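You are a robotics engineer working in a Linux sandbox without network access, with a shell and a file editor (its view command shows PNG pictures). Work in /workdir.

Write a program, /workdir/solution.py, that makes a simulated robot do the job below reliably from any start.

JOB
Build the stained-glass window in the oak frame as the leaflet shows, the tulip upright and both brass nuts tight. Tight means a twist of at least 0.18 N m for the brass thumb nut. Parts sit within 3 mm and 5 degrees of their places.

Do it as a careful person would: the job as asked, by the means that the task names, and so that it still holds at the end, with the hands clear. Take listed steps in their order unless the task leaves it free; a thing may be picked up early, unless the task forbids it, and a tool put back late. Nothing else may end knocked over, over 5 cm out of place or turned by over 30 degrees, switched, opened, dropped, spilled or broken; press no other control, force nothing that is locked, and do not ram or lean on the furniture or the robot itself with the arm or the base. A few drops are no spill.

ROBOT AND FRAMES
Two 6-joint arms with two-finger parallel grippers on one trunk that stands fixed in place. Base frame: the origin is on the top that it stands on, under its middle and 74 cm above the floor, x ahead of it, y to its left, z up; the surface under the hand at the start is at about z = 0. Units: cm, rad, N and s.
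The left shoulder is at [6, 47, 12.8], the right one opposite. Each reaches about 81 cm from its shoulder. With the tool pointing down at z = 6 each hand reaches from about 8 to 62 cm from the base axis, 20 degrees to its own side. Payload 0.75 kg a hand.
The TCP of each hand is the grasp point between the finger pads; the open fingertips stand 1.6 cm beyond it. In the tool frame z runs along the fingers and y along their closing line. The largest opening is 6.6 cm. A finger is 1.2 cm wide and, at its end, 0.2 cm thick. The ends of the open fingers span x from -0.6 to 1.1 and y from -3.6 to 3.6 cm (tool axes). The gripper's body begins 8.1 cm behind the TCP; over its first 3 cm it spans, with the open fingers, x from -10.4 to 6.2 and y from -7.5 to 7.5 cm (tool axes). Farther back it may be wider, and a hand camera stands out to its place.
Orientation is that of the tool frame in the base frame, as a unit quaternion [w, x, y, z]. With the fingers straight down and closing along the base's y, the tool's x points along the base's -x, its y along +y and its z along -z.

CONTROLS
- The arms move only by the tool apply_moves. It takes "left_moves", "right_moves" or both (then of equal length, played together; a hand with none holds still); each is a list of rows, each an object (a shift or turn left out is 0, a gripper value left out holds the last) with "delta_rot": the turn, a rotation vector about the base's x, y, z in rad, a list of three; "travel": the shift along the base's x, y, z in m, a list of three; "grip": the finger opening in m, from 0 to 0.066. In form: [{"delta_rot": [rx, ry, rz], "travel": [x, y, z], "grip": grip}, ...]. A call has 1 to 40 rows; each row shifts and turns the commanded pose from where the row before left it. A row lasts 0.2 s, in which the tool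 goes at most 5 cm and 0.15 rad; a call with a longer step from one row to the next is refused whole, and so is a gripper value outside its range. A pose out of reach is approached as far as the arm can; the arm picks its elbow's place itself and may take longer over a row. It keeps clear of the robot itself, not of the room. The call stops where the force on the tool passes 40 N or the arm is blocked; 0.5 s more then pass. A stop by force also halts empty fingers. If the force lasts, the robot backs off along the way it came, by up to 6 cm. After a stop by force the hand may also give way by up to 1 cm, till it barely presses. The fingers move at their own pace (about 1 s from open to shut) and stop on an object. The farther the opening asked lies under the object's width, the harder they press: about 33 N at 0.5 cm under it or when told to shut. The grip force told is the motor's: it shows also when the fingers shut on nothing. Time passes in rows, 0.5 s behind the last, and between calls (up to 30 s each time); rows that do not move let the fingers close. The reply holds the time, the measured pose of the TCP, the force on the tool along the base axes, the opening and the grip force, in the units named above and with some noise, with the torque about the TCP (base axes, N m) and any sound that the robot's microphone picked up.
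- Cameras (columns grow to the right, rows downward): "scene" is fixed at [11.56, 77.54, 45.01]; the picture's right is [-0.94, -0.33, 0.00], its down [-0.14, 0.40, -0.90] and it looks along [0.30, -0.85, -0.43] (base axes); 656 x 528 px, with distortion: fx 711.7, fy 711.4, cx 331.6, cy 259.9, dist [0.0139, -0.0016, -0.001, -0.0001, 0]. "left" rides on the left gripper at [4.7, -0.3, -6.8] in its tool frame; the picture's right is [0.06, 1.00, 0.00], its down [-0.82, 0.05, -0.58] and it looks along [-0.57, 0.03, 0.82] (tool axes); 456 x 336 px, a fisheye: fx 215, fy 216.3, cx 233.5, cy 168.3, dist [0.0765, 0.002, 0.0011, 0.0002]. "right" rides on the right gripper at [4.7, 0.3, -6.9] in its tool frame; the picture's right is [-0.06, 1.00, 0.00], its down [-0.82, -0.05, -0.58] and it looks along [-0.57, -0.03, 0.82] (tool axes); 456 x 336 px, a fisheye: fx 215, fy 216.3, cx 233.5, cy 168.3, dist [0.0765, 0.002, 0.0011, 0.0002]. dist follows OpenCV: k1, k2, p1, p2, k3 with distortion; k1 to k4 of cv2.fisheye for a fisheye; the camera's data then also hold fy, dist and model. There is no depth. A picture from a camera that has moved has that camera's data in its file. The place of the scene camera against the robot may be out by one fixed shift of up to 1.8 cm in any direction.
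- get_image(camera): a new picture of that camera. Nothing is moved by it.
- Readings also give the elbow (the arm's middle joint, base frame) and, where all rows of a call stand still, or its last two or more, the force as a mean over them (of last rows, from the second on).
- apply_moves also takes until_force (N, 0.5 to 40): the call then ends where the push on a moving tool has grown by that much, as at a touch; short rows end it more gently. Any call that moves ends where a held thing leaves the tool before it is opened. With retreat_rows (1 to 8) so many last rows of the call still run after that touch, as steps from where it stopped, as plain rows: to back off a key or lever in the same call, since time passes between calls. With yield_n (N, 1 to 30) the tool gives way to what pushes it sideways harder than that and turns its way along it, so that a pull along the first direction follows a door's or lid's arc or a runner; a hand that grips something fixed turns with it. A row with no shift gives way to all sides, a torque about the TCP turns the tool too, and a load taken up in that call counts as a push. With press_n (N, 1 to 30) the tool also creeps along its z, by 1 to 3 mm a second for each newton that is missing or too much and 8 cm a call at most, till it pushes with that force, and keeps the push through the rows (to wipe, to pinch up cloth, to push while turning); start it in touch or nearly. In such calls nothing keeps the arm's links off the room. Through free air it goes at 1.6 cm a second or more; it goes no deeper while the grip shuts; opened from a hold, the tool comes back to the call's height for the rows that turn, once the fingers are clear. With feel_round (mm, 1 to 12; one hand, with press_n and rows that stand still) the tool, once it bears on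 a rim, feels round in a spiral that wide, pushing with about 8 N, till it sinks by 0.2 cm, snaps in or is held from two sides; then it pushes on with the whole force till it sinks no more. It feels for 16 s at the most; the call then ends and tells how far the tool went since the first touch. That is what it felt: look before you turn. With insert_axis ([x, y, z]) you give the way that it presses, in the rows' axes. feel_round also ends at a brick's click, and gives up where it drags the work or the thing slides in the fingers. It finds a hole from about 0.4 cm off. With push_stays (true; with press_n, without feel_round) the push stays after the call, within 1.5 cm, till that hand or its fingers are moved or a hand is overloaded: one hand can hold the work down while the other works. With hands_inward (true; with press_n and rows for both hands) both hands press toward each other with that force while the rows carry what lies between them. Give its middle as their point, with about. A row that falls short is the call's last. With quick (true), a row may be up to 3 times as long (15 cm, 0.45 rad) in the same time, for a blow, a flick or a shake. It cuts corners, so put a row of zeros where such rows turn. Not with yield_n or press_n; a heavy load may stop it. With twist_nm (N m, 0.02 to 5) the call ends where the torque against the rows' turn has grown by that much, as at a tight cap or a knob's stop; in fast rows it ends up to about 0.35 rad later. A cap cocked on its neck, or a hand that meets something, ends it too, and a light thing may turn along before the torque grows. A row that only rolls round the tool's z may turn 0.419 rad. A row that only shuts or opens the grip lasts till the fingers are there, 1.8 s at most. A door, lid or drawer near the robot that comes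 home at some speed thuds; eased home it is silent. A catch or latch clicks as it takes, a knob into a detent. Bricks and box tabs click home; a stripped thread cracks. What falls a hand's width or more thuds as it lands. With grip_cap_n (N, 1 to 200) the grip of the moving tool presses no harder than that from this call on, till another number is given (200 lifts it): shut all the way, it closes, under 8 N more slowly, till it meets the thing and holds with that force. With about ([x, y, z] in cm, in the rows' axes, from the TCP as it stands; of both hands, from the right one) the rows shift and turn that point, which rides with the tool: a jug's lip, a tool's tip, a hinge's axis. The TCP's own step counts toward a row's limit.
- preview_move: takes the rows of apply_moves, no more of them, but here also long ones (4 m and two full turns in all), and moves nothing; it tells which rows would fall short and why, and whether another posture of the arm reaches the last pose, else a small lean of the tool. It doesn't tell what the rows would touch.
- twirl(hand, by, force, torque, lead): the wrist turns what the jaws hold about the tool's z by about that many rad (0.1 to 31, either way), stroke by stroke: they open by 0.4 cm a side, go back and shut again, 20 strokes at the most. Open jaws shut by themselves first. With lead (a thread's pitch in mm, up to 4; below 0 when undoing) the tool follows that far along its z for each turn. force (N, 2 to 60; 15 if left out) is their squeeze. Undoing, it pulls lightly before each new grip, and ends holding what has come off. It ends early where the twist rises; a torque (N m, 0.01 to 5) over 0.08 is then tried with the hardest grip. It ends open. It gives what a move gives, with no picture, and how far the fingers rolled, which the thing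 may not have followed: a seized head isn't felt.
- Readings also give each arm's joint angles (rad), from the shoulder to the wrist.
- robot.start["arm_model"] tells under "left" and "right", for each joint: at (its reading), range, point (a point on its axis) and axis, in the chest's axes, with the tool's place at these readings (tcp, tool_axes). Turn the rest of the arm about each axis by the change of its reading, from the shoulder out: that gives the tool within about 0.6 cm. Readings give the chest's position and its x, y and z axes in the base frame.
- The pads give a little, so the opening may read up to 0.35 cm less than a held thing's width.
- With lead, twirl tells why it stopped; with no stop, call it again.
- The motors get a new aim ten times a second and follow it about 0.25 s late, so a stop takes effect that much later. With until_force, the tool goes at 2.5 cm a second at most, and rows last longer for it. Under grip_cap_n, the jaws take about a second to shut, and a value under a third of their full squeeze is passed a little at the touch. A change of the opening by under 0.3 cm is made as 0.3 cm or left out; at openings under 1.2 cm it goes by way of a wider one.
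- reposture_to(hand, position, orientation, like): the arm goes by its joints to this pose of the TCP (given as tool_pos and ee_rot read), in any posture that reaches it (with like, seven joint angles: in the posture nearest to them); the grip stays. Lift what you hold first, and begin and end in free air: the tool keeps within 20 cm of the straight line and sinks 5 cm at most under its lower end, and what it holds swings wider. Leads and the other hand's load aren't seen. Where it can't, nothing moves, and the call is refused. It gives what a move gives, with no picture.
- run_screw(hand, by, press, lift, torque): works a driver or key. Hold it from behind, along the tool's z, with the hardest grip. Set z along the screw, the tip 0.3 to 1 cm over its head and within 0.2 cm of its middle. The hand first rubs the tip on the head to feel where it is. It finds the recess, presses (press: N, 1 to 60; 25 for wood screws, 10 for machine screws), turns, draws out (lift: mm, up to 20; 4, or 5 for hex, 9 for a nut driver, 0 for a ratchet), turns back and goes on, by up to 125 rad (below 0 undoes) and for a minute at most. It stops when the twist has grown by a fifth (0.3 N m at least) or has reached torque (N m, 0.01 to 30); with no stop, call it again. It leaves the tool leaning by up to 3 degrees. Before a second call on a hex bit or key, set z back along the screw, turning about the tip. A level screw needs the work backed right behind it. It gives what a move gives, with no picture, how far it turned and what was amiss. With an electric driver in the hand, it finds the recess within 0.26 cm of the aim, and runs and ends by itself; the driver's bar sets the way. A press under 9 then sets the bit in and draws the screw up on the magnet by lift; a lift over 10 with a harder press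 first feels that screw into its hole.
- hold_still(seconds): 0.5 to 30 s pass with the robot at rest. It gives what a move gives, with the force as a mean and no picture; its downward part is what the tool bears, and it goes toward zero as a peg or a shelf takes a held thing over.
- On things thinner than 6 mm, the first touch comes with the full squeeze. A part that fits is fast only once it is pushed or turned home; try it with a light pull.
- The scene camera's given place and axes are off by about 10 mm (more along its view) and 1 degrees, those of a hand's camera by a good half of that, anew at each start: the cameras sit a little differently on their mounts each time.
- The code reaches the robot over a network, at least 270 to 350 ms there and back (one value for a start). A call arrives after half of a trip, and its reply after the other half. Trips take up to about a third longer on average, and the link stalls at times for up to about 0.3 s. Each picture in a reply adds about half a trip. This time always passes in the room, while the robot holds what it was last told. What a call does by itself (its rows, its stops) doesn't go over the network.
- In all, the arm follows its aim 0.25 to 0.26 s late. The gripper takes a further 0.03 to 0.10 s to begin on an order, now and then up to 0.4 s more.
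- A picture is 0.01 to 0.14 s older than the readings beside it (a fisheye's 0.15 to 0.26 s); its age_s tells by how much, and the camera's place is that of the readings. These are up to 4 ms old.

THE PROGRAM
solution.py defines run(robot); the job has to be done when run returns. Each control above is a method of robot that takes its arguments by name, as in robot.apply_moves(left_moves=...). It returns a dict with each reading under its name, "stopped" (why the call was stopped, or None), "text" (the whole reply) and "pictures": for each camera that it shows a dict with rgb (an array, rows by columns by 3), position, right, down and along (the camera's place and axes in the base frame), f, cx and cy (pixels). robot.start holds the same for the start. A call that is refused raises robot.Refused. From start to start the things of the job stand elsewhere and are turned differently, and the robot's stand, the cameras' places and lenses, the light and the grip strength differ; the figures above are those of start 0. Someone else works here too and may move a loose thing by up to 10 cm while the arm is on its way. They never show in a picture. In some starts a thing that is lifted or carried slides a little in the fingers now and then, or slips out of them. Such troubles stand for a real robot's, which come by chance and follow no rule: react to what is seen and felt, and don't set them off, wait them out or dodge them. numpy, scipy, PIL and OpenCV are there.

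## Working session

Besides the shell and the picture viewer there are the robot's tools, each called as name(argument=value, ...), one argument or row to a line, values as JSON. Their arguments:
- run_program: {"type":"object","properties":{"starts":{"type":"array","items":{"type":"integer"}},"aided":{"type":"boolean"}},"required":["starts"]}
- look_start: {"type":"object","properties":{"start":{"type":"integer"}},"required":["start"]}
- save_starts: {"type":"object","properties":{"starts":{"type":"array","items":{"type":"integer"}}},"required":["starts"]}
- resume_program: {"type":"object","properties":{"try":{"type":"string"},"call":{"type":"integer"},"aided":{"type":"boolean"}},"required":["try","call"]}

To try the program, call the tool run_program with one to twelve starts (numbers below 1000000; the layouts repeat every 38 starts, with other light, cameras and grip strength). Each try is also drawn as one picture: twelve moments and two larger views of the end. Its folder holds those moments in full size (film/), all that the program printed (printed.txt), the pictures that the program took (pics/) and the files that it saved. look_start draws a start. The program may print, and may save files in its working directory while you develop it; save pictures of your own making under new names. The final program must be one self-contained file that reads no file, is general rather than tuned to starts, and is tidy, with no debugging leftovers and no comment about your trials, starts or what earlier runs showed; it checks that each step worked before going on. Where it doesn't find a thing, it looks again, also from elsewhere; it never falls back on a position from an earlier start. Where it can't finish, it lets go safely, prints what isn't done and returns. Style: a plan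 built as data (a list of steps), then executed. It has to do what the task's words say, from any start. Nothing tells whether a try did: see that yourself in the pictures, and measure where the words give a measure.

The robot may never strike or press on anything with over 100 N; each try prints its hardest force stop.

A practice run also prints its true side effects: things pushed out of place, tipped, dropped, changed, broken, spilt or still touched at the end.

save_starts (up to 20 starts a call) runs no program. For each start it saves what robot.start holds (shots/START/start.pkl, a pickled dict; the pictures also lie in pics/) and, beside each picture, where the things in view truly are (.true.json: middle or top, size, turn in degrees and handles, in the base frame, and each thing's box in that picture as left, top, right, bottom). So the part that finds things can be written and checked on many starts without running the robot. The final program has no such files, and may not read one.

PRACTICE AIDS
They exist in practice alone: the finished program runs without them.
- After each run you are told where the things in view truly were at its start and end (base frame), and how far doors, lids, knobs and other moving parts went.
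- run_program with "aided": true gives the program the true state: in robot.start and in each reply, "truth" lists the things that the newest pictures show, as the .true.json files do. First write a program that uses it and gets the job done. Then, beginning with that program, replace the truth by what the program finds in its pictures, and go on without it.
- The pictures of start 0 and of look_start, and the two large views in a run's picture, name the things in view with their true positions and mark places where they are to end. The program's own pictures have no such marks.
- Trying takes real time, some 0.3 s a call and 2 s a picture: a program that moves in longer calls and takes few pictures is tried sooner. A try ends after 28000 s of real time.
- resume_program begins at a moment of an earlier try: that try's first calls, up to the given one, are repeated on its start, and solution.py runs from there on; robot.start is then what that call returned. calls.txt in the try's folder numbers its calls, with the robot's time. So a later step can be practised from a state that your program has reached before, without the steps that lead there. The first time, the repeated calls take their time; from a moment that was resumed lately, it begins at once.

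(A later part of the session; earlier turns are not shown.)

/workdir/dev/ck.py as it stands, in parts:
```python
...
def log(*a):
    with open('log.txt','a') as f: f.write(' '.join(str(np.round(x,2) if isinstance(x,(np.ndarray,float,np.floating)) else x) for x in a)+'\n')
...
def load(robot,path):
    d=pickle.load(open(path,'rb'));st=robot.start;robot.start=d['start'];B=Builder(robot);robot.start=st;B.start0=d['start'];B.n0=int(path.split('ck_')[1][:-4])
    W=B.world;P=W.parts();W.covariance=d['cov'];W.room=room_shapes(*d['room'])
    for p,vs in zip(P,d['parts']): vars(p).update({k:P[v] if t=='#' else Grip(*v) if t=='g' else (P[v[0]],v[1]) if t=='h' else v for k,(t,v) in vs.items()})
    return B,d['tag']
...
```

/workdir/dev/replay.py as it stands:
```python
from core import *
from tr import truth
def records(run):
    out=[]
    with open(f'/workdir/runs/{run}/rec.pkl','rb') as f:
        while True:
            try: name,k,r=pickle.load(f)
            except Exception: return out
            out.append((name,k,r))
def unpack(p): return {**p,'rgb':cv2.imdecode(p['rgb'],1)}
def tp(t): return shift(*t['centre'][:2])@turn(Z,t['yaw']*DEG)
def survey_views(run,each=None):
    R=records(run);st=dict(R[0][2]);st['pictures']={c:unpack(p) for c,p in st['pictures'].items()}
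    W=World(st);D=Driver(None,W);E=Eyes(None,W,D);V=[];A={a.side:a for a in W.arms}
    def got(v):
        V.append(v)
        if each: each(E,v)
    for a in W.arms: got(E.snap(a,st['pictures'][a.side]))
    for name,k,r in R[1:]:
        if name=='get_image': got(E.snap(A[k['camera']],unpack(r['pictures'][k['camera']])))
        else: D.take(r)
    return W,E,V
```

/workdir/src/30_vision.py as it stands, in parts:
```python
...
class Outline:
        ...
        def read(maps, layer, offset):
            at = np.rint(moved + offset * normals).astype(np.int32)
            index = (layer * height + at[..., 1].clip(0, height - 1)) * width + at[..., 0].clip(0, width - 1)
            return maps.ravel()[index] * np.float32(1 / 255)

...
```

```bash
cd /workdir; cat dev/h_7.py; cat dev/ck.py; cat dev/resume.txt; ls runs | tail -14; cat src/45_clear.py
```

```text
CAP=3800;DROPS={503:[1,5],662:[9],674:[9],680:[11],682:[12]}
plain_run=run
def wrap(o,name,before=None,after=None):
    f=getattr(o,name)
    def g(*a,**k):
        if before: before(*a)
        r=f(*a,**k)
        if after: after(r,*a)
        return r
    setattr(o,name,g)
def run(robot):
    robot=Recorder(robot)
    if robot.start.get('time',9)==0: B=Builder(robot);S=Spy(B);k0=None
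    else: B,S,k0=resume(robot);k0=k0[0] if isinstance(k0,tuple) else k0
    D,H,F,E,W=B.driver,B.hands,B.fitting,B.eyes,B.world;cur={};N=lambda:robot.n+getattr(B,'n0',0);seen=[];troubles=[];lean=lambda a:round(np.arccos(-a.world()[2,2])/DEG)
    def truths(v,*a):
        for t in robot.pic.get('truth') or []:
            c=np.array(t['centre']);same=[o for o in seen if o['name']==t['name']]
            held=[a.load for a in W.arms if a.load and norm(a.load.middle()-c)<4 and a.load.name.split()[0] in t['name']]
            if held: log('    held-err',N(),held[0].middle()-c,'tilt',t['tilt'],round(np.arccos(min(1,abs(held[0].world()[2,2])))/DEG));continue
            if t['name']=='oak frame' and B.frame.found: cur['fe']=B.frame.world()[:2,3]-c[:2]
            if not any(norm(c-o['centre'])<.25 and abs(o['tilt']-t['tilt'])<3 and abs(o['yaw']-t['yaw'])<2 for o in same):
                if S.on and 'nut' not in t['name'] or S.on and c[2]<20: log('    TRUTH',N(),t['name'],c,t['yaw'],t['tilt'])
                seen.append(t)
    wrap(E,'snap',after=truths)
    def moved(r,arm,*a):
        if 'sp' in cur and arm.load: m=F.miss(*cur['sp']);log('    at',N(),m[:,0].mean(),m[:,1],'z',m[:,2],'F',force(B,arm))
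    wrap(D,'follow',after=moved)
    wrap(H,'reach',lambda t,p:log('  reach',N(),t.name,t.middle(),p.arm.side,'w',p.grip.width,'open',p.opening,'cost',p.cost,'askew',twist_of(invert(p.grip.tool)@p.tool)[3:]/DEG,'misses',len(t.failed_picks)))
    wrap(H,'shut_on',after=lambda r,t,p:log('  shut',N(),p.arm.opening,'lean',lean(p.arm),twist_of(p.arm.grip.tool@t.place)*[1,1,1,57,57,57]))
    wrap(H,'check_hold',after=lambda r,a:log('  hold',N(),a.opening,twist_of(a.load.place@a.grip.tool)*[1,1,1,57,57,57]))
    wrap(H,'hand_over',lambda *a:log(' HANDOVER',N()));wrap(H,'put_down',lambda *a:log(' PUTDOWN',N(),a[1][:3,3]))
    wrap(B.survey,'search',lambda t:log(' SEARCH',N(),t.name,t.middle()),lambda r,t:log(' found',N(),t.middle(),t.world()[2,:3]))
    wrap(F,'insert',lambda s,p:(cur.pop('sp',0),dump(B,(cur['k'],'held'))))
    wrap(F,'bring_over',after=lambda r,s,p:(log(' over',N(),'release',r,'lean',lean(p.parent),'frame-err',cur.get('fe')),cur.update(sp=(s,p))))
    wrap(E,'go_to_see',after=lambda r,a,p,*x:S.on and log('  see',N(),a.side,r,norm(a.camera.world()[:3,3]-np.mean(p,0)),unit(a.camera.world()[:3,3]-np.mean(p,0))@B.frame.world()[:3,:3]))
    wrap(F,'next_aim',after=lambda r,s,p,t:log('   aim',len(t),r))
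    wrap(E,'slide_of',after=lambda r,*a:r and log('   SLIDE',r))
    def timeout(*a):
        if robot.last['time']>globals().get('CAP',3000): raise TimeoutError
    wrap(E,'snap',timeout)
    wrap(F,'feel_stud',after=lambda r,*a:log('  stud',r))
    wrap(F,'locate',lambda *a:cur.pop('sp',0),lambda r,s,p,h:log(' located',N(),twist_of(invert(s.place)@p.place)*[1,1,1,57,57,57]))
    wrap(E,'try_out',after=lambda r,t,par,pl,*a:S.on and log('   try',t.name[:5],pl[:3,3],'%.2f'%r[0]))
    wrap(F,'screw',lambda *a:dump(B,(cur['k'],'screw')))
    wrap(F,'stroke',after=lambda r,s,p,h,*a:log('  stroke',N(),p.arm.side,'lean',lean(p.arm),'h',h,'turned',r[0]/DEG,r[1],'asked',a[0]/DEG,cur.get('w'),[(t['foot_top_z'][0],t['yaw']) for t in robot.pic.get('truth') or [] if 'nut' in t['name'] and t['centre'][2]>20]))
    wrap(D,'grip',lambda a,o:cur.update(w=[] if o==0 else cur.get('w',[])+[a.opening,(D.stop or '')[40:70]]),lambda r,a,o:o==0 and cur.update(w=[a.opening,robot.last.get(a.side+'_grip_force')]))
    wrap(B.shifter,'drag',lambda p,e:log(' DRAG',N(),B.frame.world()[:2,3],p.tool[:3,3],e[:2,3]),lambda r,*a:log(' dragged',N(),B.frame.world()[:2,3],B.frame.world()[:2,0]))
    import re;NUMBER=int((re.findall(r'start(\d+)',os.getcwd()) or [0])[0]);todo=set();dropped=[];rng=np.random.default_rng(NUMBER);tr=D.travel;fo=D.follow
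    log('NUMBER',NUMBER,os.getcwd())
    def travel(arm,goal):
        if arm.load and cur['k'] in todo:
            def follow(arm,joints,**o):
                D.follow=fo;todo.discard(cur['k']);fo(arm,joints[:max(2,int(len(joints)*rng.uniform(0.05,.6)))]);dropped.append(arm.load)
                log('DROP',N(),arm.load.name,arm.load.middle());D.play(arm,[{'grip':min(arm.opening+1.5,6.6)/100},{},{},{}]);D.play(arm,[{'grip':0},{}]);return False
            D.follow=follow
        try: tr(arm,goal)
        finally: D.follow=fo
    D.travel=travel
    at=B.attempt
    def attempt(step):
        try: at(step)
        except Trouble as e: cur.pop('sp',0);log('TROUBLE',N(),e);troubles.append(f'{cur["k"]}@{N()}:{e}');dump(B,(cur['k'],'trouble'));raise
    B.attempt=attempt
    global print
    pr,print=print,lambda *a:None
    k=k0 or 0;cur['k']=-1
    try:
        if k0 is None: B.survey.run(robot.start);log('survey',[t.name for t in W.things if not t.known()])
        S.on=True
        todo.update(DROPS.get(NUMBER,()) if k0 is None else ())
        for k in range(k0 or 0,LAST if 'LAST' in globals() else 14):
            cur['k']=k;log('STEP',k,PLAN[k].part);dump(B,k);B.carry_out(PLAN[k])
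        k+=1
    except Trouble as e: log('GIVE UP',e)
    except TimeoutError: log('TIMEOUT');troubles.insert(0,'TIMEOUT')
    except Exception:
        import traceback;log(traceback.format_exc());troubles.append('CRASH '+traceback.format_exc()[-45:])
    B.clear_hands();S.flush();log('END',k,troubles);pr('done',k,'t=%.0f cpu=%.0f'%(robot.last['time'],time.process_time()),[t[:50] for t in troubles[:12]])
import os
def log(*a):
    with open('log.txt','a') as f: f.write(' '.join(str(np.round(x,2) if isinstance(x,(np.ndarray,float,np.floating)) else x) for x in a)+'\n')
np.set_printoptions(precision=2,suppress=True,linewidth=200)
def dump(B,tag):
    """checkpoint for resume_program"""
    W=B.world;P=W.parts();ix={id(p):i for i,p in enumerate(P)}
    enc=lambda v:('#',ix[id(v)]) if isinstance(v,Body) else ('g',tuple(v)) if isinstance(v,Grip) else ('h',(ix[id(v[0])],v[1])) if isinstance(v,tuple) and v and isinstance(v[0],Body) else ('v',v)
    d=dict(cov=W.covariance,parts=[{k:enc(v) for k,v in vars(p).items() if k!='kind'} for p in P],room=(W.room[1][0].bounds[1,1],W.room[2][0].bounds[0,0],W.room[3][0].bounds[0,1]),start=getattr(B,'start0',None) or B.robot.start,tag=tag)
    try: pickle.dump(d,open(f'ck_{B.robot.n+getattr(B,"n0",0)}.pkl','wb'))
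    except Exception as e: log('CKFAIL',e)
    log('CK',B.robot.n+getattr(B,'n0',0),tag,'t=%.0f cpu=%.0f'%(B.robot.last['time'],time.process_time()))
def load(robot,path):
    d=pickle.load(open(path,'rb'));st=robot.start;robot.start=d['start'];B=Builder(robot);robot.start=st;B.start0=d['start'];B.n0=int(path.split('ck_')[1][:-4])
    W=B.world;P=W.parts();W.covariance=d['cov'];W.room=room_shapes(*d['room'])
    for p,vs in zip(P,d['parts']): vars(p).update({k:P[v] if t=='#' else Grip(*v) if t=='g' else (P[v[0]],v[1]) if t=='h' else v for k,(t,v) in vs.items()})
    return B,d['tag']
class Spy:
    """logs fits and saves overlays"""
    def __init__(s,B):
        s.B=B;E=B.eyes;m=E.measure;s.n=0;s.view=None;s.txt='';s.on=False;sn=E.snap
        def measure(view,thing,*a,**k):
            r=m(view,thing,*a,**k)
            if view is s.view and len(s.txt)<90: s.txt+=' %s%.2f'%(thing.name[:2],r.quality)
            return r
        def snap(arm,*a):
            s.flush();s.view=sn(arm,*a);s.txt='';s.call=B.robot.n+getattr(B,'n0',0);s.state=None;return s.view
        E.measure=measure;E.snap=snap;pl=B.driver.play
        def play(*a,**k):
            s.flush();r=pl(*a,**k)
            if not r: log('  STOP',B.robot.n+getattr(B,'n0',0),B.driver.stop,extra(B.robot.last)[:200])
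            t=B.robot.last['text']
            if 'hear' in t or 'sound' in t or 'thud' in t or 'click' in t or 'crack' in t: log('  SOUND',[l for l in t.split('\n') if any(w in l for w in('hear','sound','thud','click','crack'))])
            return r
        B.driver.play=play
    def flush(s):
        v=s.view;s.view=None
        if v is None or not s.on: return
        s.B.eyes.aim(v);items=s.B.world.shapes();pts=[]
        for k,(sh,p) in enumerate(items):
            if norm(carry(p,sh.middle)-v.pose[:3,3])<45: pts.append(Outline(v,sh,p,[i for i in items if i[1] is not p],gap=3).projected(p)[0])
        os.makedirs('ov',exist_ok=True);pickle.dump((cv2.imencode('.png',v.rgb)[1],pts,f'{s.call}{v.arm.side[0]}'+s.txt),open(f'ov/{s.call}.pkl','wb'));log('  pic',s.call,v.arm.side[0],s.txt)
def truth_of(B,name,near):
    r=B.robot.r.get_image(camera='scene');B.robot.n+=1;c=[t for t in r.get('truth',[]) if name in t['name']]
    return c and (lambda t:(t['centre'],t['yaw'],t['tilt'],t['foot_top_z']))(min(c,key=lambda t:norm(np.array(t['centre'])-near)))
def extra(r):
    return ' | '.join(l for l in r['text'].split('\n') if not l.startswith(('time','left_','right_','chest')) and 'allow a turn' not in l)
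def force(B,arm): return np.array(B.robot.last.get(arm.side+'_mean force',B.robot.last[arm.side+'_ft_force']))
def resume(robot):
    B,tag=load(robot,'/workdir/runs/'+open('/workdir/dev/resume.txt').read().strip());S=Spy(B);S.on=True;return B,S,tag
015_start0/ck_514.pkl
025_start633
025_start645
026_start650
026_start661
026_start662
026_start667
026_start671
026_start672
026_start674
026_start676
026_start678
026_start680
026_start681
026_start682


# ---------------------------------------------------------------- keeping clear

UPPER_SHAPE = Shape([box(3.0, 4.5, (0, 25), BLACK), box((-3.0, 9.0), 6.5, (25, 33.5), BLACK)], 1.0)
FORE_SHAPE = Shape([box(3.2, 4.8, (-3, 20), BLACK), box(3.5, 3.8, (20, 33.5), BLACK)], 1.0)
ARM_BALLS = ((UPPER, [(0, 0, 17), (1.5, -3.3, 29.5), (1.5, 3.3, 29.5)], 5.2),
             (FORE, [(0, 0, z) for z in range(0, 31, 5)], 5.6))
ARM_RADII = np.concatenate([[radius] * len(centres) for _, centres, radius in ARM_BALLS])


def fixed_shapes(*solids):
    return [(Shape([solid], 20.0), np.eye(4)) for solid in solids]


TRUNK = [(Shape([lathe([(5.5, 0), (5.5, 90)], BLACK, sides=12)], 1.0), np.eye(4))] + [
    (Shape([lathe([(10.5, 0), (10.5, 8), (8.5, 16)], BLACK, sides=12)], 1.0), shift(*at[:2])) for at in SHOULDERS.values()]
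UNSEEN_THINGS = fixed_shapes(box((12, 80), (-35, 45), (0, 22.5), ANY))
UNSEEN_LEAFLET = fixed_shapes(box((48, 80), (-15, 45), (0, 27), ANY))


def room_shapes(side_wall=-60.0, front_wall=66.0, neighbour=42.0):
    """The table, the two walls, the next kit on the table and the robot's trunk."""
    return fixed_shapes(box(200, 200, (-50, 0), TABLE), box(200, (side_wall - 50, side_wall), 200, ANY),
                        box((front_wall, front_wall + 50), 200, 200, ANY),
                        box((20, 80), (neighbour, 90), (0, 17), ANY)) + TRUNK


def separation(moving, places, fixed, cap):
    """The gap between two shapes, for many poses of the first in the frame of the second."""
    gaps = fixed.gaps(carry(places, moving.corners), cap)
    centres = carry(places, moving.middle[None])[:, 0]
    reach = np.ptp(centres, axis=0) / 2 + norm(moving.half) + cap
    rim = fixed.rim[(np.abs(fixed.rim - (centres.min(0) + centres.max(0)) / 2) < reach).all(1)]
    return np.minimum(gaps, moving.gaps(carry(invert(places), rim), cap)) if len(rim) else gaps


def shape_clearance(moving, places, obstacles, cap):
    """The gap between a shape and the obstacles, for many poses of it, up to `cap`."""
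    gaps, centres = np.full(len(places), float(cap)), carry(places, moving.middle[None])[:, 0]
    for shape, place in obstacles:
        back = invert(place)
        near = (shape.rough_distance(carry(back, centres)) < norm(moving.half) + cap) & (gaps > -0.3)
        if near.any():
            gaps[near] = np.minimum(gaps[near], separation(moving, back @ places[near], shape, cap))
    return gaps


def clearance(arm, joints, obstacles, opening=None, load=None, cap=3.0):
    """The gap between an arm and the obstacles for rows of readings; `load` is a shape and its pose in the hand."""
    links = link_poses(arm.side, joints + arm.offsets)
    balls = np.concatenate([carry(links[:, link], np.array(centres, float)) for link, centres, _ in ARM_BALLS], 1)
    tools, hand = links[:, TOOL] @ arm.place, hand_shape(round(arm.opening if opening is None else opening, 1))
    gaps = np.minimum(shape_clearance(hand, tools, obstacles, cap), wrist_leeway(joints))
    if load:
        gaps = np.minimum(gaps, shape_clearance(load[0], tools @ load[1], obstacles, cap))
    for shape, place in obstacles:
        if norm(place[:2, 3] - SHOULDERS[arm.side][:2]) > 0.01:
            gaps = np.minimum(gaps, shape.gaps(carry(invert(place), balls), cap, ARM_RADII))
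    return gaps


JOINT_REACH = np.array([50.0, 45.0, 40.0, 22.0, 24.0, 12.0])


def way_between(a, b):
    """Roughly how far, in cm, the hand goes between two sets of joint angles."""
    return norm((a - b) * JOINT_REACH)


def find_path(arm, goal, obstacles, load=None, margin=2.5):
    """Joint angles that lead from the arm's posture to the goal, or None; only near its ends the way may pass closer."""
    ends = np.array([arm.joints, goal])
    end_gaps = clearance(arm, ends, obstacles, load=load, cap=margin)
    low, high = joint_limits(arm.side)

    def free_part(a, b):
        """The points from a toward b, as far as they are clear."""
        points = np.linspace(a, b, int(way_between(a, b) / 2.0) + 2)[1:]
        need = np.minimum(margin, (end_gaps - 0.2 + 0.02 * margin ** 2 * way_between(points[:, None], ends)).min(1))
        for first in range(0, len(points), 24):
            part = slice(first, first + 24)
            blocked = clearance(arm, points[part], obstacles, load=load, cap=margin) < need[part] - 1e-6
            if blocked.any():
                return points[:first + blocked.argmax()], False
        return points, True

    def grow(tree, toward):
        nearest = min(tree, key=lambda branch: way_between(branch[-1], toward))
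        points, whole = free_part(nearest[-1], toward)
        if len(points) > 1 or whole:
            tree += [nearest + [point] for point in points[::-1][0 if whole else 1::8][::-1]]
        return whole

    def straighten(path):
        for _ in range(10):
            dense = np.concatenate([np.linspace(a, b, 4, endpoint=False) for a, b in zip(path, path[1:])] + [path[-1:]])
            i, j = np.sort(RANDOM.integers(len(dense), size=2))
            if j // 4 > i // 4 and j % 4 + (j // 4 - i // 4 - 1) and free_part(dense[i], dense[j])[1]:
                path = path[:(i + 3) // 4] + [dense[i], dense[j]] + path[j // 4 + 1:]
        return path

    if free_part(*ends)[1]:
        return list(ends)
    trees = [[ends[0]]], [[ends[1]]]
    for tree, end in zip(trees, ends):
        tool = arm.tool_at(end)
        for way in (-tool[:3, 2], Z):
            for distance in (4, 8, 13):
                grow(tree, arm.joints_for(shift(*way * distance) @ tool).clip(low, high))
    for attempt in range(150):
        side, wide = attempt % 2, min(0.1 + attempt / 60, 1.0)
        sample = ends[side] + RANDOM.uniform(0, wide) * (ends[1 - side] - ends[side])
        sample += RANDOM.uniform(0.1, 0.9) * np.array([0, -0.8, 0, 0, -0.2, 0]) + RANDOM.normal(0, 0.7 * wide, 6)
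        count = len(trees[side])
        grow(trees[side], sample.clip(low, high))
        if len(trees[side]) > count and grow(trees[1 - side], trees[side][-1][-1]):
            return straighten(trees[0][-1] + trees[1][-1][-2::-1])
    return None
```

```bash
cd /workdir; d=$(ls -d runs/026*650*); ls $d | head -30; grep -vE "^  pic|^   try|held-err|  see |^    at|  aim|  hold" $d/log.txt | cut -c1-220 | sed -n '1,200p' | grep -n "out of reach" | head -5
```

```text
calls.txt
ck_106.pkl
ck_130.pkl
ck_147.pkl
ck_163.pkl
ck_190.pkl
ck_201.pkl
ck_207.pkl
ck_212.pkl
ck_216.pkl
ck_220.pkl
ck_224.pkl
ck_228.pkl
ck_232.pkl
ck_236.pkl
ck_240.pkl
ck_244.pkl
ck_248.pkl
ck_252.pkl
ck_256.pkl
ck_260.pkl
ck_28.pkl
ck_38.pkl
ck_79.pkl
ck_90.pkl
film
film.png
log.txt
ov
pics
51:  STOP 210 out of reach 
52:  STOP 212 out of reach 
56:  STOP 214 out of reach 
57:  STOP 216 out of reach 
61:  STOP 218 out of reach 
```

```bash
cd /workdir; d=runs/026_start650; grep -vE "^  pic|^   try|held-err|  see |^    at|  aim" $d/log.txt | cut -c1-200 | sed -n '44,70p'; ls $d/; cat dev/rec.py | head -50; sed -n '200,212p' $d/calls.txt | cut -c1-200
```

```text
  hold 145 0.3 [ 0.02 -0.   -0.05 -0.    0.16 -0.  ]
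TROUBLE 147 the blue pane has slid in the fingers
CK 147 (2, 'trouble') t=426 cpu=44
 HANDOVER 147
  hold 150 0.3 [-0.13 -0.01  0.65 -0.25  0.02  0.22]
  reach 152 blue pane [26.01  4.64 24.08] right w 0.4 open 2.4 cost 14.77 askew [0. 0. 0.] misses 0
  shut 160 0.3 lean 35 [-0.06  0.    0.25  0.    0.35  0.  ]
  hold 163 0.3 [-0.1   0.   -0.23 -0.   -0.35  0.  ]
CK 163 (2, 'held') t=475 cpu=46
 over 165 release 7.5 lean 19 frame-err [-0.35 -0.2 ]
  hold 168 0.3 [ -0.06  -0.    -0.24  60.73   0.   168.46]
  hold 171 0.3 [ -0.11  -0.01  -0.32  59.85   0.24 168.49]
  hold 176 0.3 [ -0.1   -0.    -0.33  59.69   0.33 168.52]
    TRUTH 184 blue pane [33.1 -9.7  7.2] 89.0 0
 located 190 [ 0.01 -0.03 -0.   -0.2   0.21 -0.14]
STEP 3 leaf pane
CK 190 3 t=542 cpu=51
  reach 191 leaf pane [30.79 26.85  4.6 ] left w 0.4 open 2.4 cost 11.28 askew [0. 0. 0.] misses 0
  shut 199 0.3 lean 30 [-0.04  0.    0.08  0.    0.08  0.  ]
  hold 201 0.27 [-0.01 -0.   -0.08 -0.    0.08  0.  ]
CK 201 (3, 'held') t=572 cpu=52
 over 203 release 4.0 lean 30 frame-err [-0.28 -0.18]
  hold 205 0.27 [  1.98   0.    -1.24  89.65   0.   155.02]
TROUBLE 207 the leaf pane has slid in the fingers
CK 207 (3, 'trouble') t=602 cpu=54
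 HANDOVER 207
  STOP 210 out of reach 
calls.txt
ck_106.pkl
ck_130.pkl
ck_147.pkl
ck_163.pkl
ck_190.pkl
ck_201.pkl
ck_207.pkl
ck_212.pkl
ck_216.pkl
ck_220.pkl
ck_224.pkl
ck_228.pkl
ck_232.pkl
ck_236.pkl
ck_240.pkl
ck_244.pkl
ck_248.pkl
ck_252.pkl
ck_256.pkl
ck_260.pkl
ck_28.pkl
ck_38.pkl
ck_79.pkl
ck_90.pkl
film
film.png
log.txt
ov
pics
printed.txt
rec.pkl
solution.py
import pickle,time
class Recorder:
    """logs calls (pictures as png) to rec.pkl"""
    def __init__(s,robot):
        s.r=robot;s.start=robot.start;s.Refused=robot.Refused;s.f=open('rec.pkl','wb');s.n=0;s.last=robot.start;s.put('start',{},robot.start);s.pics=0;s.pic={}
    def put(s,name,k,r):
        r=dict(r)
        if r.get('pictures'): r['pictures']={c:{**p,'rgb':cv2.imencode('.png',p['rgb'])[1]} for c,p in r['pictures'].items() if c!='scene' or name!='start'}
        pickle.dump((name,k,r),s.f);s.f.flush()
    def __getattr__(s,name):
        def call(**k):
            r=getattr(s.r,name)(**k);s.n+=1;s.put(name,k,r)
            if name=='get_image': s.pics+=1;s.pic=r
            elif name!='preview_move': s.last=r
            return r
        return call
200 572.2 s apply_moves
201 572.5 s get_image
202 581.8 s apply_moves
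203 589.5 s apply_moves
204 598.1 s apply_moves
205 598.5 s get_image
206 599.1 s get_image
207 602.3 s apply_moves
208 611.8 s apply_moves
209 614.6 s apply_moves
210 616.2 s hold_still
211 618.2 s apply_moves
212 619.6 s hold_still
```

```bash
cd /workdir; cat > tmp/q1.py <<'E'
import pickle,numpy as np
f=open('runs/026_start650/rec.pkl','rb');n=-1
while True:
    try: name,k,r=pickle.load(f)
    except EOFError: break
    n+=1
    if 201<=n<=213 and name!='get_image':
        print(n,name,{a:(len(b) if isinstance(b,list) else b) for a,b in k.items()},r['left_joint angles'],r['left_tool_pos'],r['stopped'],[l for l in r['text'].split('\n') if not l.startswith(('time','left_','right_','chest'))])
E
python3 tmp/q1.py
```

```text
202 apply_moves {'left_moves': 40} [0.953, -0.063, 0.0, 0.693, 0.159, 1.395, -0.262] [26.3, 13.02, 58.79] None ["left joints allow a turn about the tool's z of: [2.793, -3.316]"]
203 apply_moves {'left_moves': 34} [1.009, 0.841, 0.0, 0.037, 0.241, 1.798, -0.485] [33.03, -4.59, 30.13] None ["left joints allow a turn about the tool's z of: [2.443, -3.491]"]
204 apply_moves {'right_moves': 38} [1.009, 0.843, 0.0, 0.035, 0.241, 1.798, -0.485] [33.03, -4.64, 30.02] None ["right joints allow a turn about the tool's z of: [1.047, -4.887]"]
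207 apply_moves {'left_moves': 7} [1.009, 0.841, 0.0, 0.079, 0.241, 1.782, -0.487] [33.17, -4.9, 28.96] None ["left joints allow a turn about the tool's z of: [2.443, -3.491]"]
208 apply_moves {'right_moves': 39} [1.009, 0.836, 0.0, 0.082, 0.239, 1.78, -0.487] [33.12, -4.85, 29.16] None ["right joints allow a turn about the tool's z of: [3.142, -2.793]"]
209 apply_moves {'left_moves': 40} [0.991, 0.805, 0.0, 0.042, 0.248, 1.812, -0.159] [33.31, -3.37, 31.99] None ['left hand out of reach, approached as far as the arm can: row 9 (row 9: joint 3 at its end (1 is at the shoulder); short by 0.6 cm and 0.105 rad)', "left joints allow a turn about the tool's z of: [2.793, -3.142]"]
210 hold_still {'seconds': 0.6} [0.991, 0.805, 0.0, 0.04, 0.248, 1.813, -0.159] [33.29, -3.34, 32.07] None []
211 apply_moves {'left_moves': 25} [0.997, 0.785, 0.0, 0.094, 0.23, 1.71, 0.236] [34.1, -4.73, 32.32] None ['left hand out of reach, approached as far as the arm can: row 5 (row 5: joint 3 at its end (1 is at the shoulder); short by 0.1 cm and 0.052 rad)', "left joints allow a turn about the tool's z of: [3.316, -2.793]"]
212 hold_still {'seconds': 0.6} [0.997, 0.784, 0.0, 0.098, 0.23, 1.709, 0.236] [34.09, -4.71, 32.38] None []
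213 apply_moves {'left_moves': 12} [0.986, 0.787, 0.0, 0.035, 0.255, 1.752, 0.223] [33.72, -3.89, 33.77] None ['left hand out of reach, approached as far as the arm can: row 3 (row 3: joint 3 at its end (1 is at the shoulder); short by 0.7 cm and 0.035 rad)', "left joints allow a turn about the tool's z of: [3.142, -2.793]"]
```

```bash
cd /workdir; d=runs/026_start662; grep -vE "^   try|  see |^    at|  aim" $d/log.txt | cut -c1-180 | sed -n '1,75p'; cat dev/lift.py; grep -n "def board_solids" -A22 src/20_shapes.py; grep -n "HOLDER_PLACES\|BOARD_TOP\b.*=" src/20_shapes.py
```

```text
NUMBER 662 /workdir/runs/026_start662
survey []
STEP 0 long strip
CK 26 0 t=90 cpu=22
  reach 26 long strip [ 41.01 -25.46  10.  ] right w 1.2 open 3.2 cost 0.9 askew [0. 0. 0.] misses 0
  pic 26 r  oa0.82 oa0.79 st0.62 st0.92 to0.75 br0.85 sh0.66 sh0.73 sh0.71
  pic 30 r  st0.93 lo0.93
  pic 32 r  st0.91 lo0.82
  shut 34 1.15 lean 50 [ 0.   -0.02  0.06 -0.06  0.   -0.  ]
    held-err 36 [0.5  0.68 0.12] tilt 7 1
    TRUTH 36 long lead strip [ 40.6 -32.2  13.4] -86.0 9
    TRUTH 36 short lead strip [ 34.7 -36.3   3.6] 109.0 8
    TRUTH 36 strip board [ 31.6 -31.6   4. ] -86.0 8
  hold 36 1.18 [-0.18  0.02 -0.    1.48  7.18  0.75]
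CK 36 (0, 'held') t=136 cpu=27
  pic 36 r  lo0.63 lo0.62 lo0.57
TROUBLE 38 the long strip has slipped out of the fingers
CK 38 (0, 'trouble') t=145 cpu=27
 SEARCH 38 long strip [ 36.94 -17.94  18.21]
    TRUTH 41 long lead strip [ 40.7 -22.4  10.2] -128.0 15
    TRUTH 41 long lead strip [ 37.  -27.2  10.2] -128.0 15
    TRUTH 41 short lead strip [ 27.1 -34.4   0.5] 116.0 90
    TRUTH 41 short lead strip [14.  -7.9  0.6] 85.0 0
    TRUTH 41 top rail [ 16.4 -12.4   1. ] 174.0 0
    TRUTH 41 strip board [ 28.  -19.2   4.8] -128.0 13
  pic 41 r 
 found 43 [ 43.   -11.57   0.7 ] [ 0.27  0.96 -0.  ]
  reach 43 long strip [ 41.04 -31.37  10.  ] right w 1.2 open 3.2 cost 0.9 askew [0. 0. 0.] misses 0
  pic 43 r  oa0.67 st0.29 st0.35 st0.29 st0.36 pa0.78 lo0.75 lo0.69
  pic 47 r  st0.06 st0.07 lo0.01
TROUBLE 48 the long strip is not seen where it was
CK 48 (0, 'trouble') t=173 cpu=33
 SEARCH 48 long strip [ 41.04 -31.37  10.  ]
  pic 51 r 
 found 53 [ 35.76 -24.82   9.88] [ 0.03 -0.01  1.  ]
  reach 53 long strip [ 35.76 -24.82   9.88] right w 1.2 open 3.2 cost 3.85 askew [0. 0. 0.] misses 1
  pic 53 r  oa0.50 st0.27 st0.35 pa0.43 lo0.63
  pic 57 r  st0.18 st0.36 lo0.23
TROUBLE 58 the long strip is not seen where it was
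CK 58 (0, 'trouble') t=198 cpu=36
 SEARCH 58 long strip [ 35.76 -24.82   9.88]
  pic 61 r 
  pic 63 r  oa0.69 st0.30 st0.31 st0.31 lo0.20 lo0.14 lo0.71
  pic 65 r 
 found 66 [ 35.56 -25.1    9.94] [ 0.01 -0.04  1.  ]
  reach 66 long strip [ 35.56 -25.1    9.94] right w 1.2 open 3.2 cost 3.86 askew [0. 0. 0.] misses 2
  pic 70 r  st0.31 st0.58 lo0.87
  pic 72 r  st0.68 st0.70 lo0.86
  shut 74 1.15 lean 41 [ 0.    0.08  0.07  0.27 -0.    0.  ]
    TRUTH 76 long lead strip [ 40.5 -22.6  10.2] -128.0 15
    held-err 76 [-0.23  0.9  -0.57] tilt 13 9
   SLIDE 0.5
  hold 76 1.15 [-0.46  0.05 -0.06  1.2   2.83  1.3 ]
CK 76 (0, 'held') t=252 cpu=45
  pic 76 r  lo0.84 lo0.88
 over 78 release 0.0 lean 52 frame-err [-0.02  0.62]
    held-err 80 [ 0.25  0.11 -0.29] tilt 1 1
  hold 80 1.15 [-0.48  0.05 -0.02  1.14  3.26  1.44]
  pic 80 r  lo0.60 lo0.63 lo0.63
    held-err 81 [ 0.14  0.13 -0.4 ] tilt 1 1
  pic 81 l  oa0.53 oa0.53 lo0.82
    held-err 83 [-0.02  0.34 -0.22] tilt 0 0
  hold 83 1.15 [-0.56  0.04 -0.01  1.1   3.71  1.56]
  pic 83 r  lo0.61 lo0.61 lo0.62
    held-err 84 [-0.02  0.35 -0.12] tilt 0 0
  pic 84 l  oa0.53 oa0.52 lo0.80
    held-err 103 [-0.06  0.63 -0.08] tilt 4 0
   SLIDE -1.25
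  hold 103 1.15 [-0.67  0.03  0.14  1.32  4.31  1.5 ]
  pic 103 r  lo0.78 lo0.82
    held-err 104 [-0.05  0.62 -0.23] tilt 4 1
  pic 104 l  oa0.73 lo0.73
    held-err 106 [ 0.04  0.44 -0.1 ] tilt 1 0
   SLIDE -1.75
  hold 106 1.15 [0.87 0.06 1.16 1.38 6.46 1.64]
from ins import *
for d in sorted(sum((glob.glob('/workdir/runs/'+g+'*') for g in sys.argv[1].split(',')),[])):
    run=os.path.basename(d);R=records(run);ck=None
    for l in open(d+'/log.txt').read().split('\n'):
        m=re.match(r"CK (\d+) ",l)
        if m: ck=int(m[1]);reach=None
        if l.startswith((' SEARCH',' HANDOVER',' PUTDOWN',' DRAG')): ck=None
        m=re.match(r"  reach (\d+) (.*) \[([^\]]*)\] (left|right)",l)
        if m: reach=(np.array(m[3].split(),float),m[4])
        m=re.match(r"  shut (\d+) (\S+)",l)
        if m and ck and reach:
            B,_=load(R0(None),f'{d}/ck_{ck}.pkl');W,E,D,H=B.world,B.eyes,B.driver,B.hands;A={a.side:a for a in W.arms};arm=A[reach[1]]
            t=min((t for t in W.things if t.known()),key=lambda t:norm(t.middle()-reach[0]));s=int(m[1]);c0=ck;ck=None
            near=[o for o in W.things if o.kind in STANDS and o is not t and o.kind.shape.rough_distance(carry(invert(o.world()),carry(t.world(),t.kind.shape.corners))).min()<1]
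            if not near or (t.kind is PANE and len(sys.argv)<3): continue
            for i in range(c0+1,s+1):
                n,k,r=R[i]
                if n=='get_image':
                    v=E.snap(A[k['camera']],unpack(r['pictures'][k['camera']]));E.measure_fingers(v);H.sighted(v,t)
                else: D.take(r)
            st=W.save();q0=[E.measure(v,o) for o in near];W.restore(st)
            W.attach(t,arm);arm.load=t
            for o in near: W.loosen(o,spread(.3,.3,0,0,0,1.5))
            if R[s+2][0]!='get_image': continue
            D.take(R[s+1][2]);v=E.snap(arm,unpack(R[s+2][2]['pictures'][arm.side]))
            q=[E.follow(v,o,(STAYED,NUDGED)) for o in near]
            print(run,s,t.name[:6],m[2],[(o.name[:5],'%.2f/%d -> %.2f/%d'%(a.quality,a.amount,b.quality,b.amount)) for o,a,b in zip(near,q0,q)],flush=True)
157:def board_solids():
158-    """The strip board with the block that holds the long strips."""
159-    ribs = [box((-6.0, -1.05), (y - 0.19, y + 0.19), (BOARD_TOP, 2.0), PLY) for y in (-10.03, -5.52, -1.01)]
160-    return [box(8.0, 12.5, (0, BOARD_TOP), PLY), box((-7.52, 2.98), (8.52, 12.0), (BOARD_TOP, 3.8), PLY)] + ribs
161-
162-
163-def leaflet_solids():
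164-    """The leaflet leans back from its foot at -y."""
165-    side = ((-9.6, 0), (-9.3, 0), (9.4, 26.5), (9.7, 26.3))
166-    return [Solid(np.array([(x, y, z) for x in (-21, 21) for y, z in side], float), PAPER)]
167-
168-
169-def finger_solids(opening):
170-    """The two fingers in the tool's axes: for each the blade and its root."""
171-    tip = [(x, y, 1.53) for x in (-0.145, 0.86) for y in (0.06, 0.23)]
172-    waist = [(x, y, -2.47) for x in (-1.56, 1.65) for y in (0.44, 2.02)]
173-    root = [(x, y, z) for x, z, inner in ((-3.1, -6.8, 0.85), (3.1, -6.8, 0.5), (2.9, -3.9, 0.4)) for y in (inner, 2.9)]
174-    return mirrored([Solid(np.array(part) + Y * opening / 2, BLACK) for part in (tip + waist, waist + root)], Y)
175-
176-
177-@functools.lru_cache(40)
178-def finger_shape(opening):
179-    return Shape(finger_solids(opening))
108:RAIL_HEIGHT, RAIL_LIP, BOARD_TOP = 1.4, 0.5, 0.8
110:HOLDER_PLACES = ((-5.22, 10.26), (0.7, 10.26))
```

```bash
cd /workdir; cat > tmp/q2.py <<'E'
import glob,re,collections,numpy as np
st=collections.defaultdict(list);sw=[]
for f in sorted(glob.glob('runs/0[12]*/log.txt')):
    L=open(f).read().split('\n');r=None
    for i,l in enumerate(L):
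        m=re.match(r"  reach (\d+) (.*) \[([^\]]*)\] (left|right) w (\S+)",l)
        if m: r=m
        m=re.match(r"  shut (\d+) (\S+)",l)
        if m and r:
            nm=r[2].split()[-1] if 'strip' not in r[2] else r[2]
            st[(nm,r[5])].append((float(m[2]),f.split('/')[1],m[1]))
            if nm=='long strip' and abs(float(r[3].split()[2])-10)<0.4:
                for k in L[i+1:i+12]:
                    h=re.match(r"  hold (\d+) (\S+) \[([^\]]*)\]",k)
                    if h: sw.append((abs(float(h[3].split()[4])),f.split('/')[1],h[1],h[3]));break
                    if k.startswith('TROUBLE'): break
for k,v in sorted(st.items()):
    v.sort();a=np.array([x[0] for x in v]);print(k,len(a),np.percentile(a,[0,5,50,95]).round(2),v[-4:])
sw.sort(reverse=True);print(len(sw));[print(s) for s in sw[:12]]
E
python3 tmp/q2.py
```

```text
('long strip', '0.9') 14 [0.81 0.81 0.83 0.85] [(0.84, '025_start618', '116'), (0.84, '025_start618', '86'), (0.85, '020_start384', '86'), (0.85, '021_start422', '65')]
('long strip', '1.2') 128 [1.12 1.15 1.15 1.18] [(1.18, '021_start429', '35'), (1.18, '021_start429', '90'), (1.18, '024_start618', '33'), (1.18, '025_start618', '35')]
('nut', '2.56') 100 [2.28 2.3  2.42 2.51] [(2.52, '020_start413', '673'), (2.52, '021_start423', '690'), (2.52, '025_start618', '701'), (2.72, '026_start680', '722')]
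('pane', '0.4') 378 [0.28 0.28 0.29 0.31] [(0.32, '021_start422', '193'), (0.32, '021_start422', '207'), (0.32, '021_start422', '251'), (0.32, '025_start626', '660')]
('pane', '6.0') 6 [5.88 5.88 5.9  5.91] [(5.9, '020_start411', '221'), (5.9, '020_start411', '552'), (5.91, '020_start413', '249'), (5.91, '020_start413', '492')]
('rail', '2.4') 47 [2.29 2.29 2.31 2.35] [(2.34, '025_start626', '704'), (2.35, '026_start676', '462'), (2.35, '026_start680', '581'), (2.52, '020_start380', '589')]
('short strip', '0.9') 146 [0.77 0.78 0.79 0.84] [(1.06, '025_start623', '373'), (1.08, '023_start559', '77'), (1.09, '020_start406', '366'), (1.1, '020_start384', '350')]
('short strip', '1.2') 35 [0.78 0.78 0.79 1.1 ] [(1.1, '023_start544', '62'), (1.1, '023_start562', '54'), (1.11, '023_start559', '92'), (1.12, '025_start624', '487')]
('short strip', '6.0') 6 [5.86 5.86 5.89 5.9 ] [(5.89, '025_start623', '361'), (5.89, '025_start623', '387'), (5.9, '020_start411', '477'), (5.9, '025_start632', '358')]
112
(7.18, '026_start662', '36', '-0.18  0.02 -0.    1.48  7.18  0.75')
(2.83, '026_start662', '76', '-0.46  0.05 -0.06  1.2   2.83  1.3 ')
(2.62, '025_start633', '60', '2.22 0.   1.57 0.33 2.62 0.14')
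(1.31, '021_start445', '76', '-0.03 -0.02 -0.09 -0.02  1.31  0.03')
(1.25, '023_start546', '192', ' 0.06  0.   -0.14  0.05  1.25 -0.11')
(1.19, '024_start633', '81', '1.15 0.   1.04 0.18 1.19 0.24')
(1.15, '021_start423', '69', '-0.09 -0.02  0.08 -0.02  1.15  1.79')
(1.08, '025_start624', '36', '-0.07 -0.01 -0.12 -0.07  1.08 -0.03')
(1.06, '025_start645', '98', '-0.24  0.03 -0.12  1.65 -1.06 -0.2 ')
(1.05, '025_start645', '152', '-0.15 -0.   -0.13  0.04 -1.05  0.67')
(1.03, '020_start411', '36', '-0.14 -0.01 -0.11 -0.03  1.03  0.03')
(1.01, '025_start626', '68', '-0.08 -0.01 -0.04 -0.    1.01 -0.14')
```

```bash
cd /workdir; cat dev/surv2.py; cat dev/ins.py | head -60; cat dev/core.py; d=runs/026_start678; grep -vE "^   try|  see |^    at|  aim|^CK|held-err|  hold" $d/log.txt | cut -c1-180 | grep -n -B3 -A30 "no hand" | sed -n '1,60p'
```

```text
from surv import *
import re
from multiprocessing import Pool
def job(run):
    R=records(run);n=int(re.search(r'CK (\d+) ',open(f'/workdir/runs/{run}/log.txt').read())[1]);R=R[:n+1];i=int(run.split('start')[1])%38
    st=dict(R[0][2]);st['pictures']={c:unpack(p) for c,p in st['pictures'].items()}
    W=World(st);D=Driver(None,W);E=Eyes(None,W,D);S=Survey(W,D,E);A={a.side:a for a in W.arms};V=[E.snap(a,st['pictures'][a.side]) for a in W.arms];c={'left':0,'right':0}
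    for name,k,r in R[1:]:
        if name=='get_image':
            V.append(E.snap(A[k['camera']],unpack(r['pictures'][k['camera']])));c[k['camera']]+=1
            if c[k['camera']]<4: E.measure_fingers(V[-1])
        elif name=='apply_moves': D.take(r)
    ok=S.enter(V);T=all_truth(i,R);print(run,i,ok,errors(W,T),'| side:',[t['centre'] for t in T if 'short' in t['name'] and t['tilt']>45],flush=True)
if __name__=='__main__':
    Pool(2).map(job,[os.path.basename(d) for d in sorted(sum((glob.glob('/workdir/runs/'+g+'_*') for g in sys.argv[1].split(',')),[]))],1)
"""ins.py tag runglob [steps]: replays recorded insertions through the present estimator; prints the estimated miss at the real entry"""
from core import *
from replay import records,unpack
import re
exec(open('/workdir/dev/ck.py').read())
log=lambda *a:None
class R0:
    n=0
    def __init__(s,st): s.start=st
def events(run):
    L=open(f'/workdir/runs/{run}/log.txt').read().split('\n');out=[];cur=None
    for l in L:
        m=re.match(r"CK (\d+) \((\d+), 'held'\)",l)
        if m: cur=dict(ck=int(m[1]),k=int(m[2]),ats=[],stud=None)
        elif cur and l.startswith('    at '):
            z=[float(x) for x in re.search(r'z \[(.*?)\]',l)[1].split()];cur['ats'].append((int(l.split()[1]),np.mean(z)))
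        elif cur and l.startswith('TROUBLE'): cur['fail']=True;out.append(cur);cur=None
        elif cur and l.startswith(' located'): out.append(cur);cur=None
    return out
def replay(run,R,e,verbose=False,show=None):
    B,_=load(R0(None),f'/workdir/runs/{run}/ck_{e["ck"]}.pkl');W,F,E,D=B.world,B.fitting,B.eyes,B.driver
    step=PLAN[e['k']];arm=[a for a in W.arms if a.load][0];part=arm.load;seat=F.seat(step)
    for t in F.built():
        if t.kind is LONG: W.reset(t,B.frame,shift(np.sign(t.place[0,3])*SOCKET_U,0,SOCKET_FLOOR),STANDING if 'STANDING' in globals() else spread(.03,.03,.02,.05,.05,1.5))
    lim=seat.entry-(0.3 if part.kind is NUT else 1.0 +.3*(part.kind is SHORT))
    end=next((c for c,z in e['ats'] if z<lim and all(z2<seat.entry for c2,z2 in e['ats'] if c2>c)),None) if not e.get('fail') else e['ats'][-1][0] if e['ats'] else None
    if end is None: return
    A={a.side:a for a in W.arms};i=e['ck']+1;first=True;obs=0;errs=[]
    while i<=end:
        n,k,r=R[i]
        if n=='get_image':
            if first:
                first=False;tw=min(part.kind.twins,key=lambda t:norm(twist_of(invert(seat.place)@part.world()@t)[3:]));W.relabel(part,tw)
            pics=[]
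            while R[i][0]=='get_image': pics.append(R[i]);i+=1
            q=list(pics);obs+=len(pics)>1
            class Rob:
                def get_image(s,camera): p=q.pop(0);assert p[1]['camera']==camera;return {'pictures':{camera:unpack(p[2]['pictures'][camera])}}
            E.robot=Rob();V=[];sn=E.snap
            E.snap=lambda a:(V.append(sn(a)),V[-1])[1]
            try: F.watch(part) if len(pics)>1 else F.see_frame([B.hands.check_hold(arm)])
            except Trouble as t: print('  trouble',t)
            E.snap=sn
            T=[t for t in pics[-1][2].get('truth') or [] if part.name.split()[0] in t['name'] and norm(part.middle()-t['centre'])<5]
            if T: errs.append(T[0]['tilt']-np.arccos(abs(part.world()[2,2]))/DEG if T[0]['tilt']<90 else 180-T[0]['tilt']-np.arccos(abs(part.world()[2,2]))/DEG)
            if verbose: print('  ',i,F.miss(step,part).ravel(),twist_of(invert(seat.place)@part.world())[3:]/DEG,T and T[0]['tilt'],part.middle()-(T[0]['centre'] if T else 0))
            if show is not None: show+=[draw(E.aim(v),W.shapes(),s=2,txt=str(i)) for v in V]
        else: D.take(r);i+=1
    return F.miss(step,part),obs,errs,part.kind.name
if __name__=='__main__':
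    rows=[]
    for d in sorted(sum((glob.glob('/workdir/runs/'+g+'*') for g in sys.argv[2].split(',')),[])):
        run=os.path.basename(d);R=records(run)
        for e in events(run):
            if len(sys.argv)>3 and str(e['k']) not in sys.argv[3].split(','): continue
            if e.get('fail') or len(e['ats'])>130: continue
            o=replay(run,R,e)
            if o: rows.append((run,e['k'],len(e['ats']),*o))
    pickle.dump(rows,open(f'/workdir/tmp/ins_{sys.argv[1]}.pkl','wb'))
"""loads the src modules into one namespace, plus drawing helpers"""
import glob,pickle,time,sys,os
os.environ.setdefault('OPENBLAS_NUM_THREADS','1')
for _f in sorted(glob.glob('/workdir/src/*.py')): exec(compile(open(_f).read(),_f,'exec'))
np.set_printoptions(precision=2,suppress=True,linewidth=200)
def rq(r,h):
    j=r[h+'_joint angles']; s=-1 if h=='left' else 1
    return np.array([s*j[0],j[1],j[3],s*j[4],j[5],s*j[6]])
def rpose(r,h):
    w,x,y,z=r[h+'_ee_rot']; return pose(Rotation.from_quat([x,y,z,w]).as_matrix(),r[h+'_tool_pos'])
def draw(view,items,others=(),s=2,txt='',crop=None):
    im=cv2.resize(np.ascontiguousarray(view.rgb[:,:,::-1]),None,fx=s,fy=s,interpolation=cv2.INTER_CUBIC)
    cols=[(255,0,255),(255,255,0),(0,0,255),(0,255,255),(255,0,0),(0,255,0)]
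    for k,(sh,pl) in enumerate(items):
        rp=view.robot_parts;view.robot_parts=[p for p in rp if p[1] is not pl]
        o=Outline(view,sh,pl,[i for i in list(items)+list(others) if i[1] is not pl],gap=6/s);view.robot_parts=rp
        for u in o.projected(pl)[0]: cv2.circle(im,tuple(np.round(((u+.5)*s-.5)*8).astype(int).tolist()),6 if s<4 else 9,cols[k%6],-1,cv2.LINE_AA,3)
    if crop is not None:
        x,y,w,h=crop;x=int(np.clip(x-w/2,0,456-w));y=int(np.clip(y-h/2,0,336-h));im=im[y*s:(y+h)*s,x*s:(x+w)*s].copy()
    cv2.putText(im,txt,(5,18),0,.55,(0,0,0),4);cv2.putText(im,txt,(5,18),0,.55,(255,255,255),1);return im
def sheet(ims,n,f='/workdir/tmp/s.png'):
    ims=list(ims)
    while len(ims)%n: ims.append(ims[0]*0)
    cv2.imwrite(f,np.vstack([np.hstack(ims[i:i+n]) for i in range(0,len(ims),n)]))
226-  pic 572 l 
227- located 573 [ 0.   -0.   -0.03  7.67  0.26  0.11]
228-STEP 7 short strip
229:TROUBLE 573 no hand can bring the short strip to its place
230- SEARCH 573 short strip [ 32.82 -18.1    0.47]
231-  pic 573 r  oa0.89 lo0.57 lo0.65
232-  pic 577 r 
233- found 579 [ 37.64 -18.07   0.57] [-0.02 -0.03  1.  ]
234:TROUBLE 579 no hand can bring the short strip to its place
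235- SEARCH 579 short strip [ 37.64 -18.07   0.57]
236-  pic 579 r  oa0.67 st0.78 sh0.47 sh0.57 sh0.47 sh0.40 sh0.52 sh0.36 sh0.46 sh0.53 sh0.52 sh0.49
237-  pic 581 r 
238- found 583 [ 44.18 -17.98   0.48] [-0.08 -0.03  1.  ]
239:TROUBLE 583 no hand can bring the short strip to its place
240- SEARCH 583 short strip [ 44.18 -17.98   0.48]
241-  pic 583 r  oa0.68 st0.79 sh0.42 sh0.48 sh0.42 sh0.20 sh0.40 sh0.41 sh0.43 sh0.24 sh0.53 sh0.51
242-  pic 585 r 
243- found 587 [ 38.99 -18.     0.58] [-0.01 -0.02  1.  ]
244:TROUBLE 587 no hand can bring the short strip to its place
245- SEARCH 587 short strip [ 38.99 -18.     0.58]
246-  pic 587 r  oa0.57 st0.75 pa0.62 sh0.53 sh0.25 sh0.42 sh0.38 sh0.53 sh0.47 sh0.38 sh0.53 sh0.40
247-  pic 589 r 
248- found 591 [ 32.79 -18.07   0.52] [ 0.1  -0.02  0.99]
249:TROUBLE 591 no hand can bring the short strip to its place
250- SEARCH 591 short strip [ 32.79 -18.07   0.52]
251-  pic 591 r  oa0.49 st0.71 sh0.41 sh0.38 sh0.49 sh0.41 sh0.43 sh0.59 sh0.47 sh0.60 sh0.44 sh0.48
252-  pic 593 r 
253- found 595 [ 32.2  -18.22   0.56] [0.03 0.03 1.  ]
254-  reach 595 short strip [ 32.2  -18.22   0.56] right w 6.0 open 6.6 cost 21.83 askew [0. 0. 0.] misses 0
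255-  pic 595 r  oa0.65 st0.75 sh0.49 sh0.44 sh0.52 sh0.32 sh0.49 sh0.53 sh0.50
256-  pic 598 r  sh0.33 sh0.51 sh0.34 sh0.32
257-TROUBLE 599 the short strip is not seen where it was
258- SEARCH 599 short strip [ 32.2  -18.22   0.56]
259-  pic 601 r 
260- found 603 [ 36.89 -18.02   0.59] [-0.   -0.02  1.  ]
261:TROUBLE 603 no hand can bring the short strip to its place
262- SEARCH 603 short strip [ 36.89 -18.02   0.59]
263-  pic 603 r  oa0.64 st0.81 sh0.55 sh0.41 sh0.55 sh0.24 sh0.57 sh0.51 sh0.39
264-  pic 605 r 
265- found 607 [ 47.47 -17.93   0.62] [0.01 0.02 1.  ]
266:TROUBLE 607 no hand can bring the short strip to its place
267- SEARCH 607 short strip [ 47.47 -17.93   0.62]
268-  pic 607 r  oa0.56 st0.81 sh0.43 sh0.53 sh0.50 sh0.51 sh0.41 sh0.51 sh0.44 sh0.59
269-  pic 609 r 
270- found 611 [ 41.8  -17.97   0.58] [ 0.02 -0.07  1.  ]
271:TROUBLE 611 no hand can bring the short strip to its place
272- SEARCH 611 short strip [ 41.8  -17.97   0.58]
273-  pic 611 r  oa0.57 st0.76 sh0.47 sh0.43 sh0.48 sh0.42 sh0.49 sh0.43 sh0.48 sh0.38 sh0.46 sh0.47
274-  pic 613 r 
275- found 615 [ 51.05 -17.8    0.44] [-0.19 -0.    0.98]
276:TROUBLE 615 no hand can bring the short strip to its place
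277- SEARCH 615 short strip [ 51.05 -17.8    0.44]
278-  pic 615 r  oa0.65 st0.78 sh0.40 sh0.76 sh0.48 sh0.35 sh0.57 sh0.71 sh0.51 sh0.67
279-  pic 617 r 
280- found 619 [ 45.14 -17.93   0.59] [ 0.05 -0.    1.  ]
281:TROUBLE 619 no hand can bring the short strip to its place
282- SEARCH 619 short strip [ 45.14 -17.93   0.59]
283-  pic 619 r  oa0.65 st0.69 sh0.51 sh0.46 sh0.50 sh0.39 sh0.37 sh0.43 sh0.47 sh0.35 sh0.51 sh0.40
284-  pic 621 r 
285- found 623 [ 42.29 -18.01   0.6 ] [-0.03 -0.04  1.  ]
```

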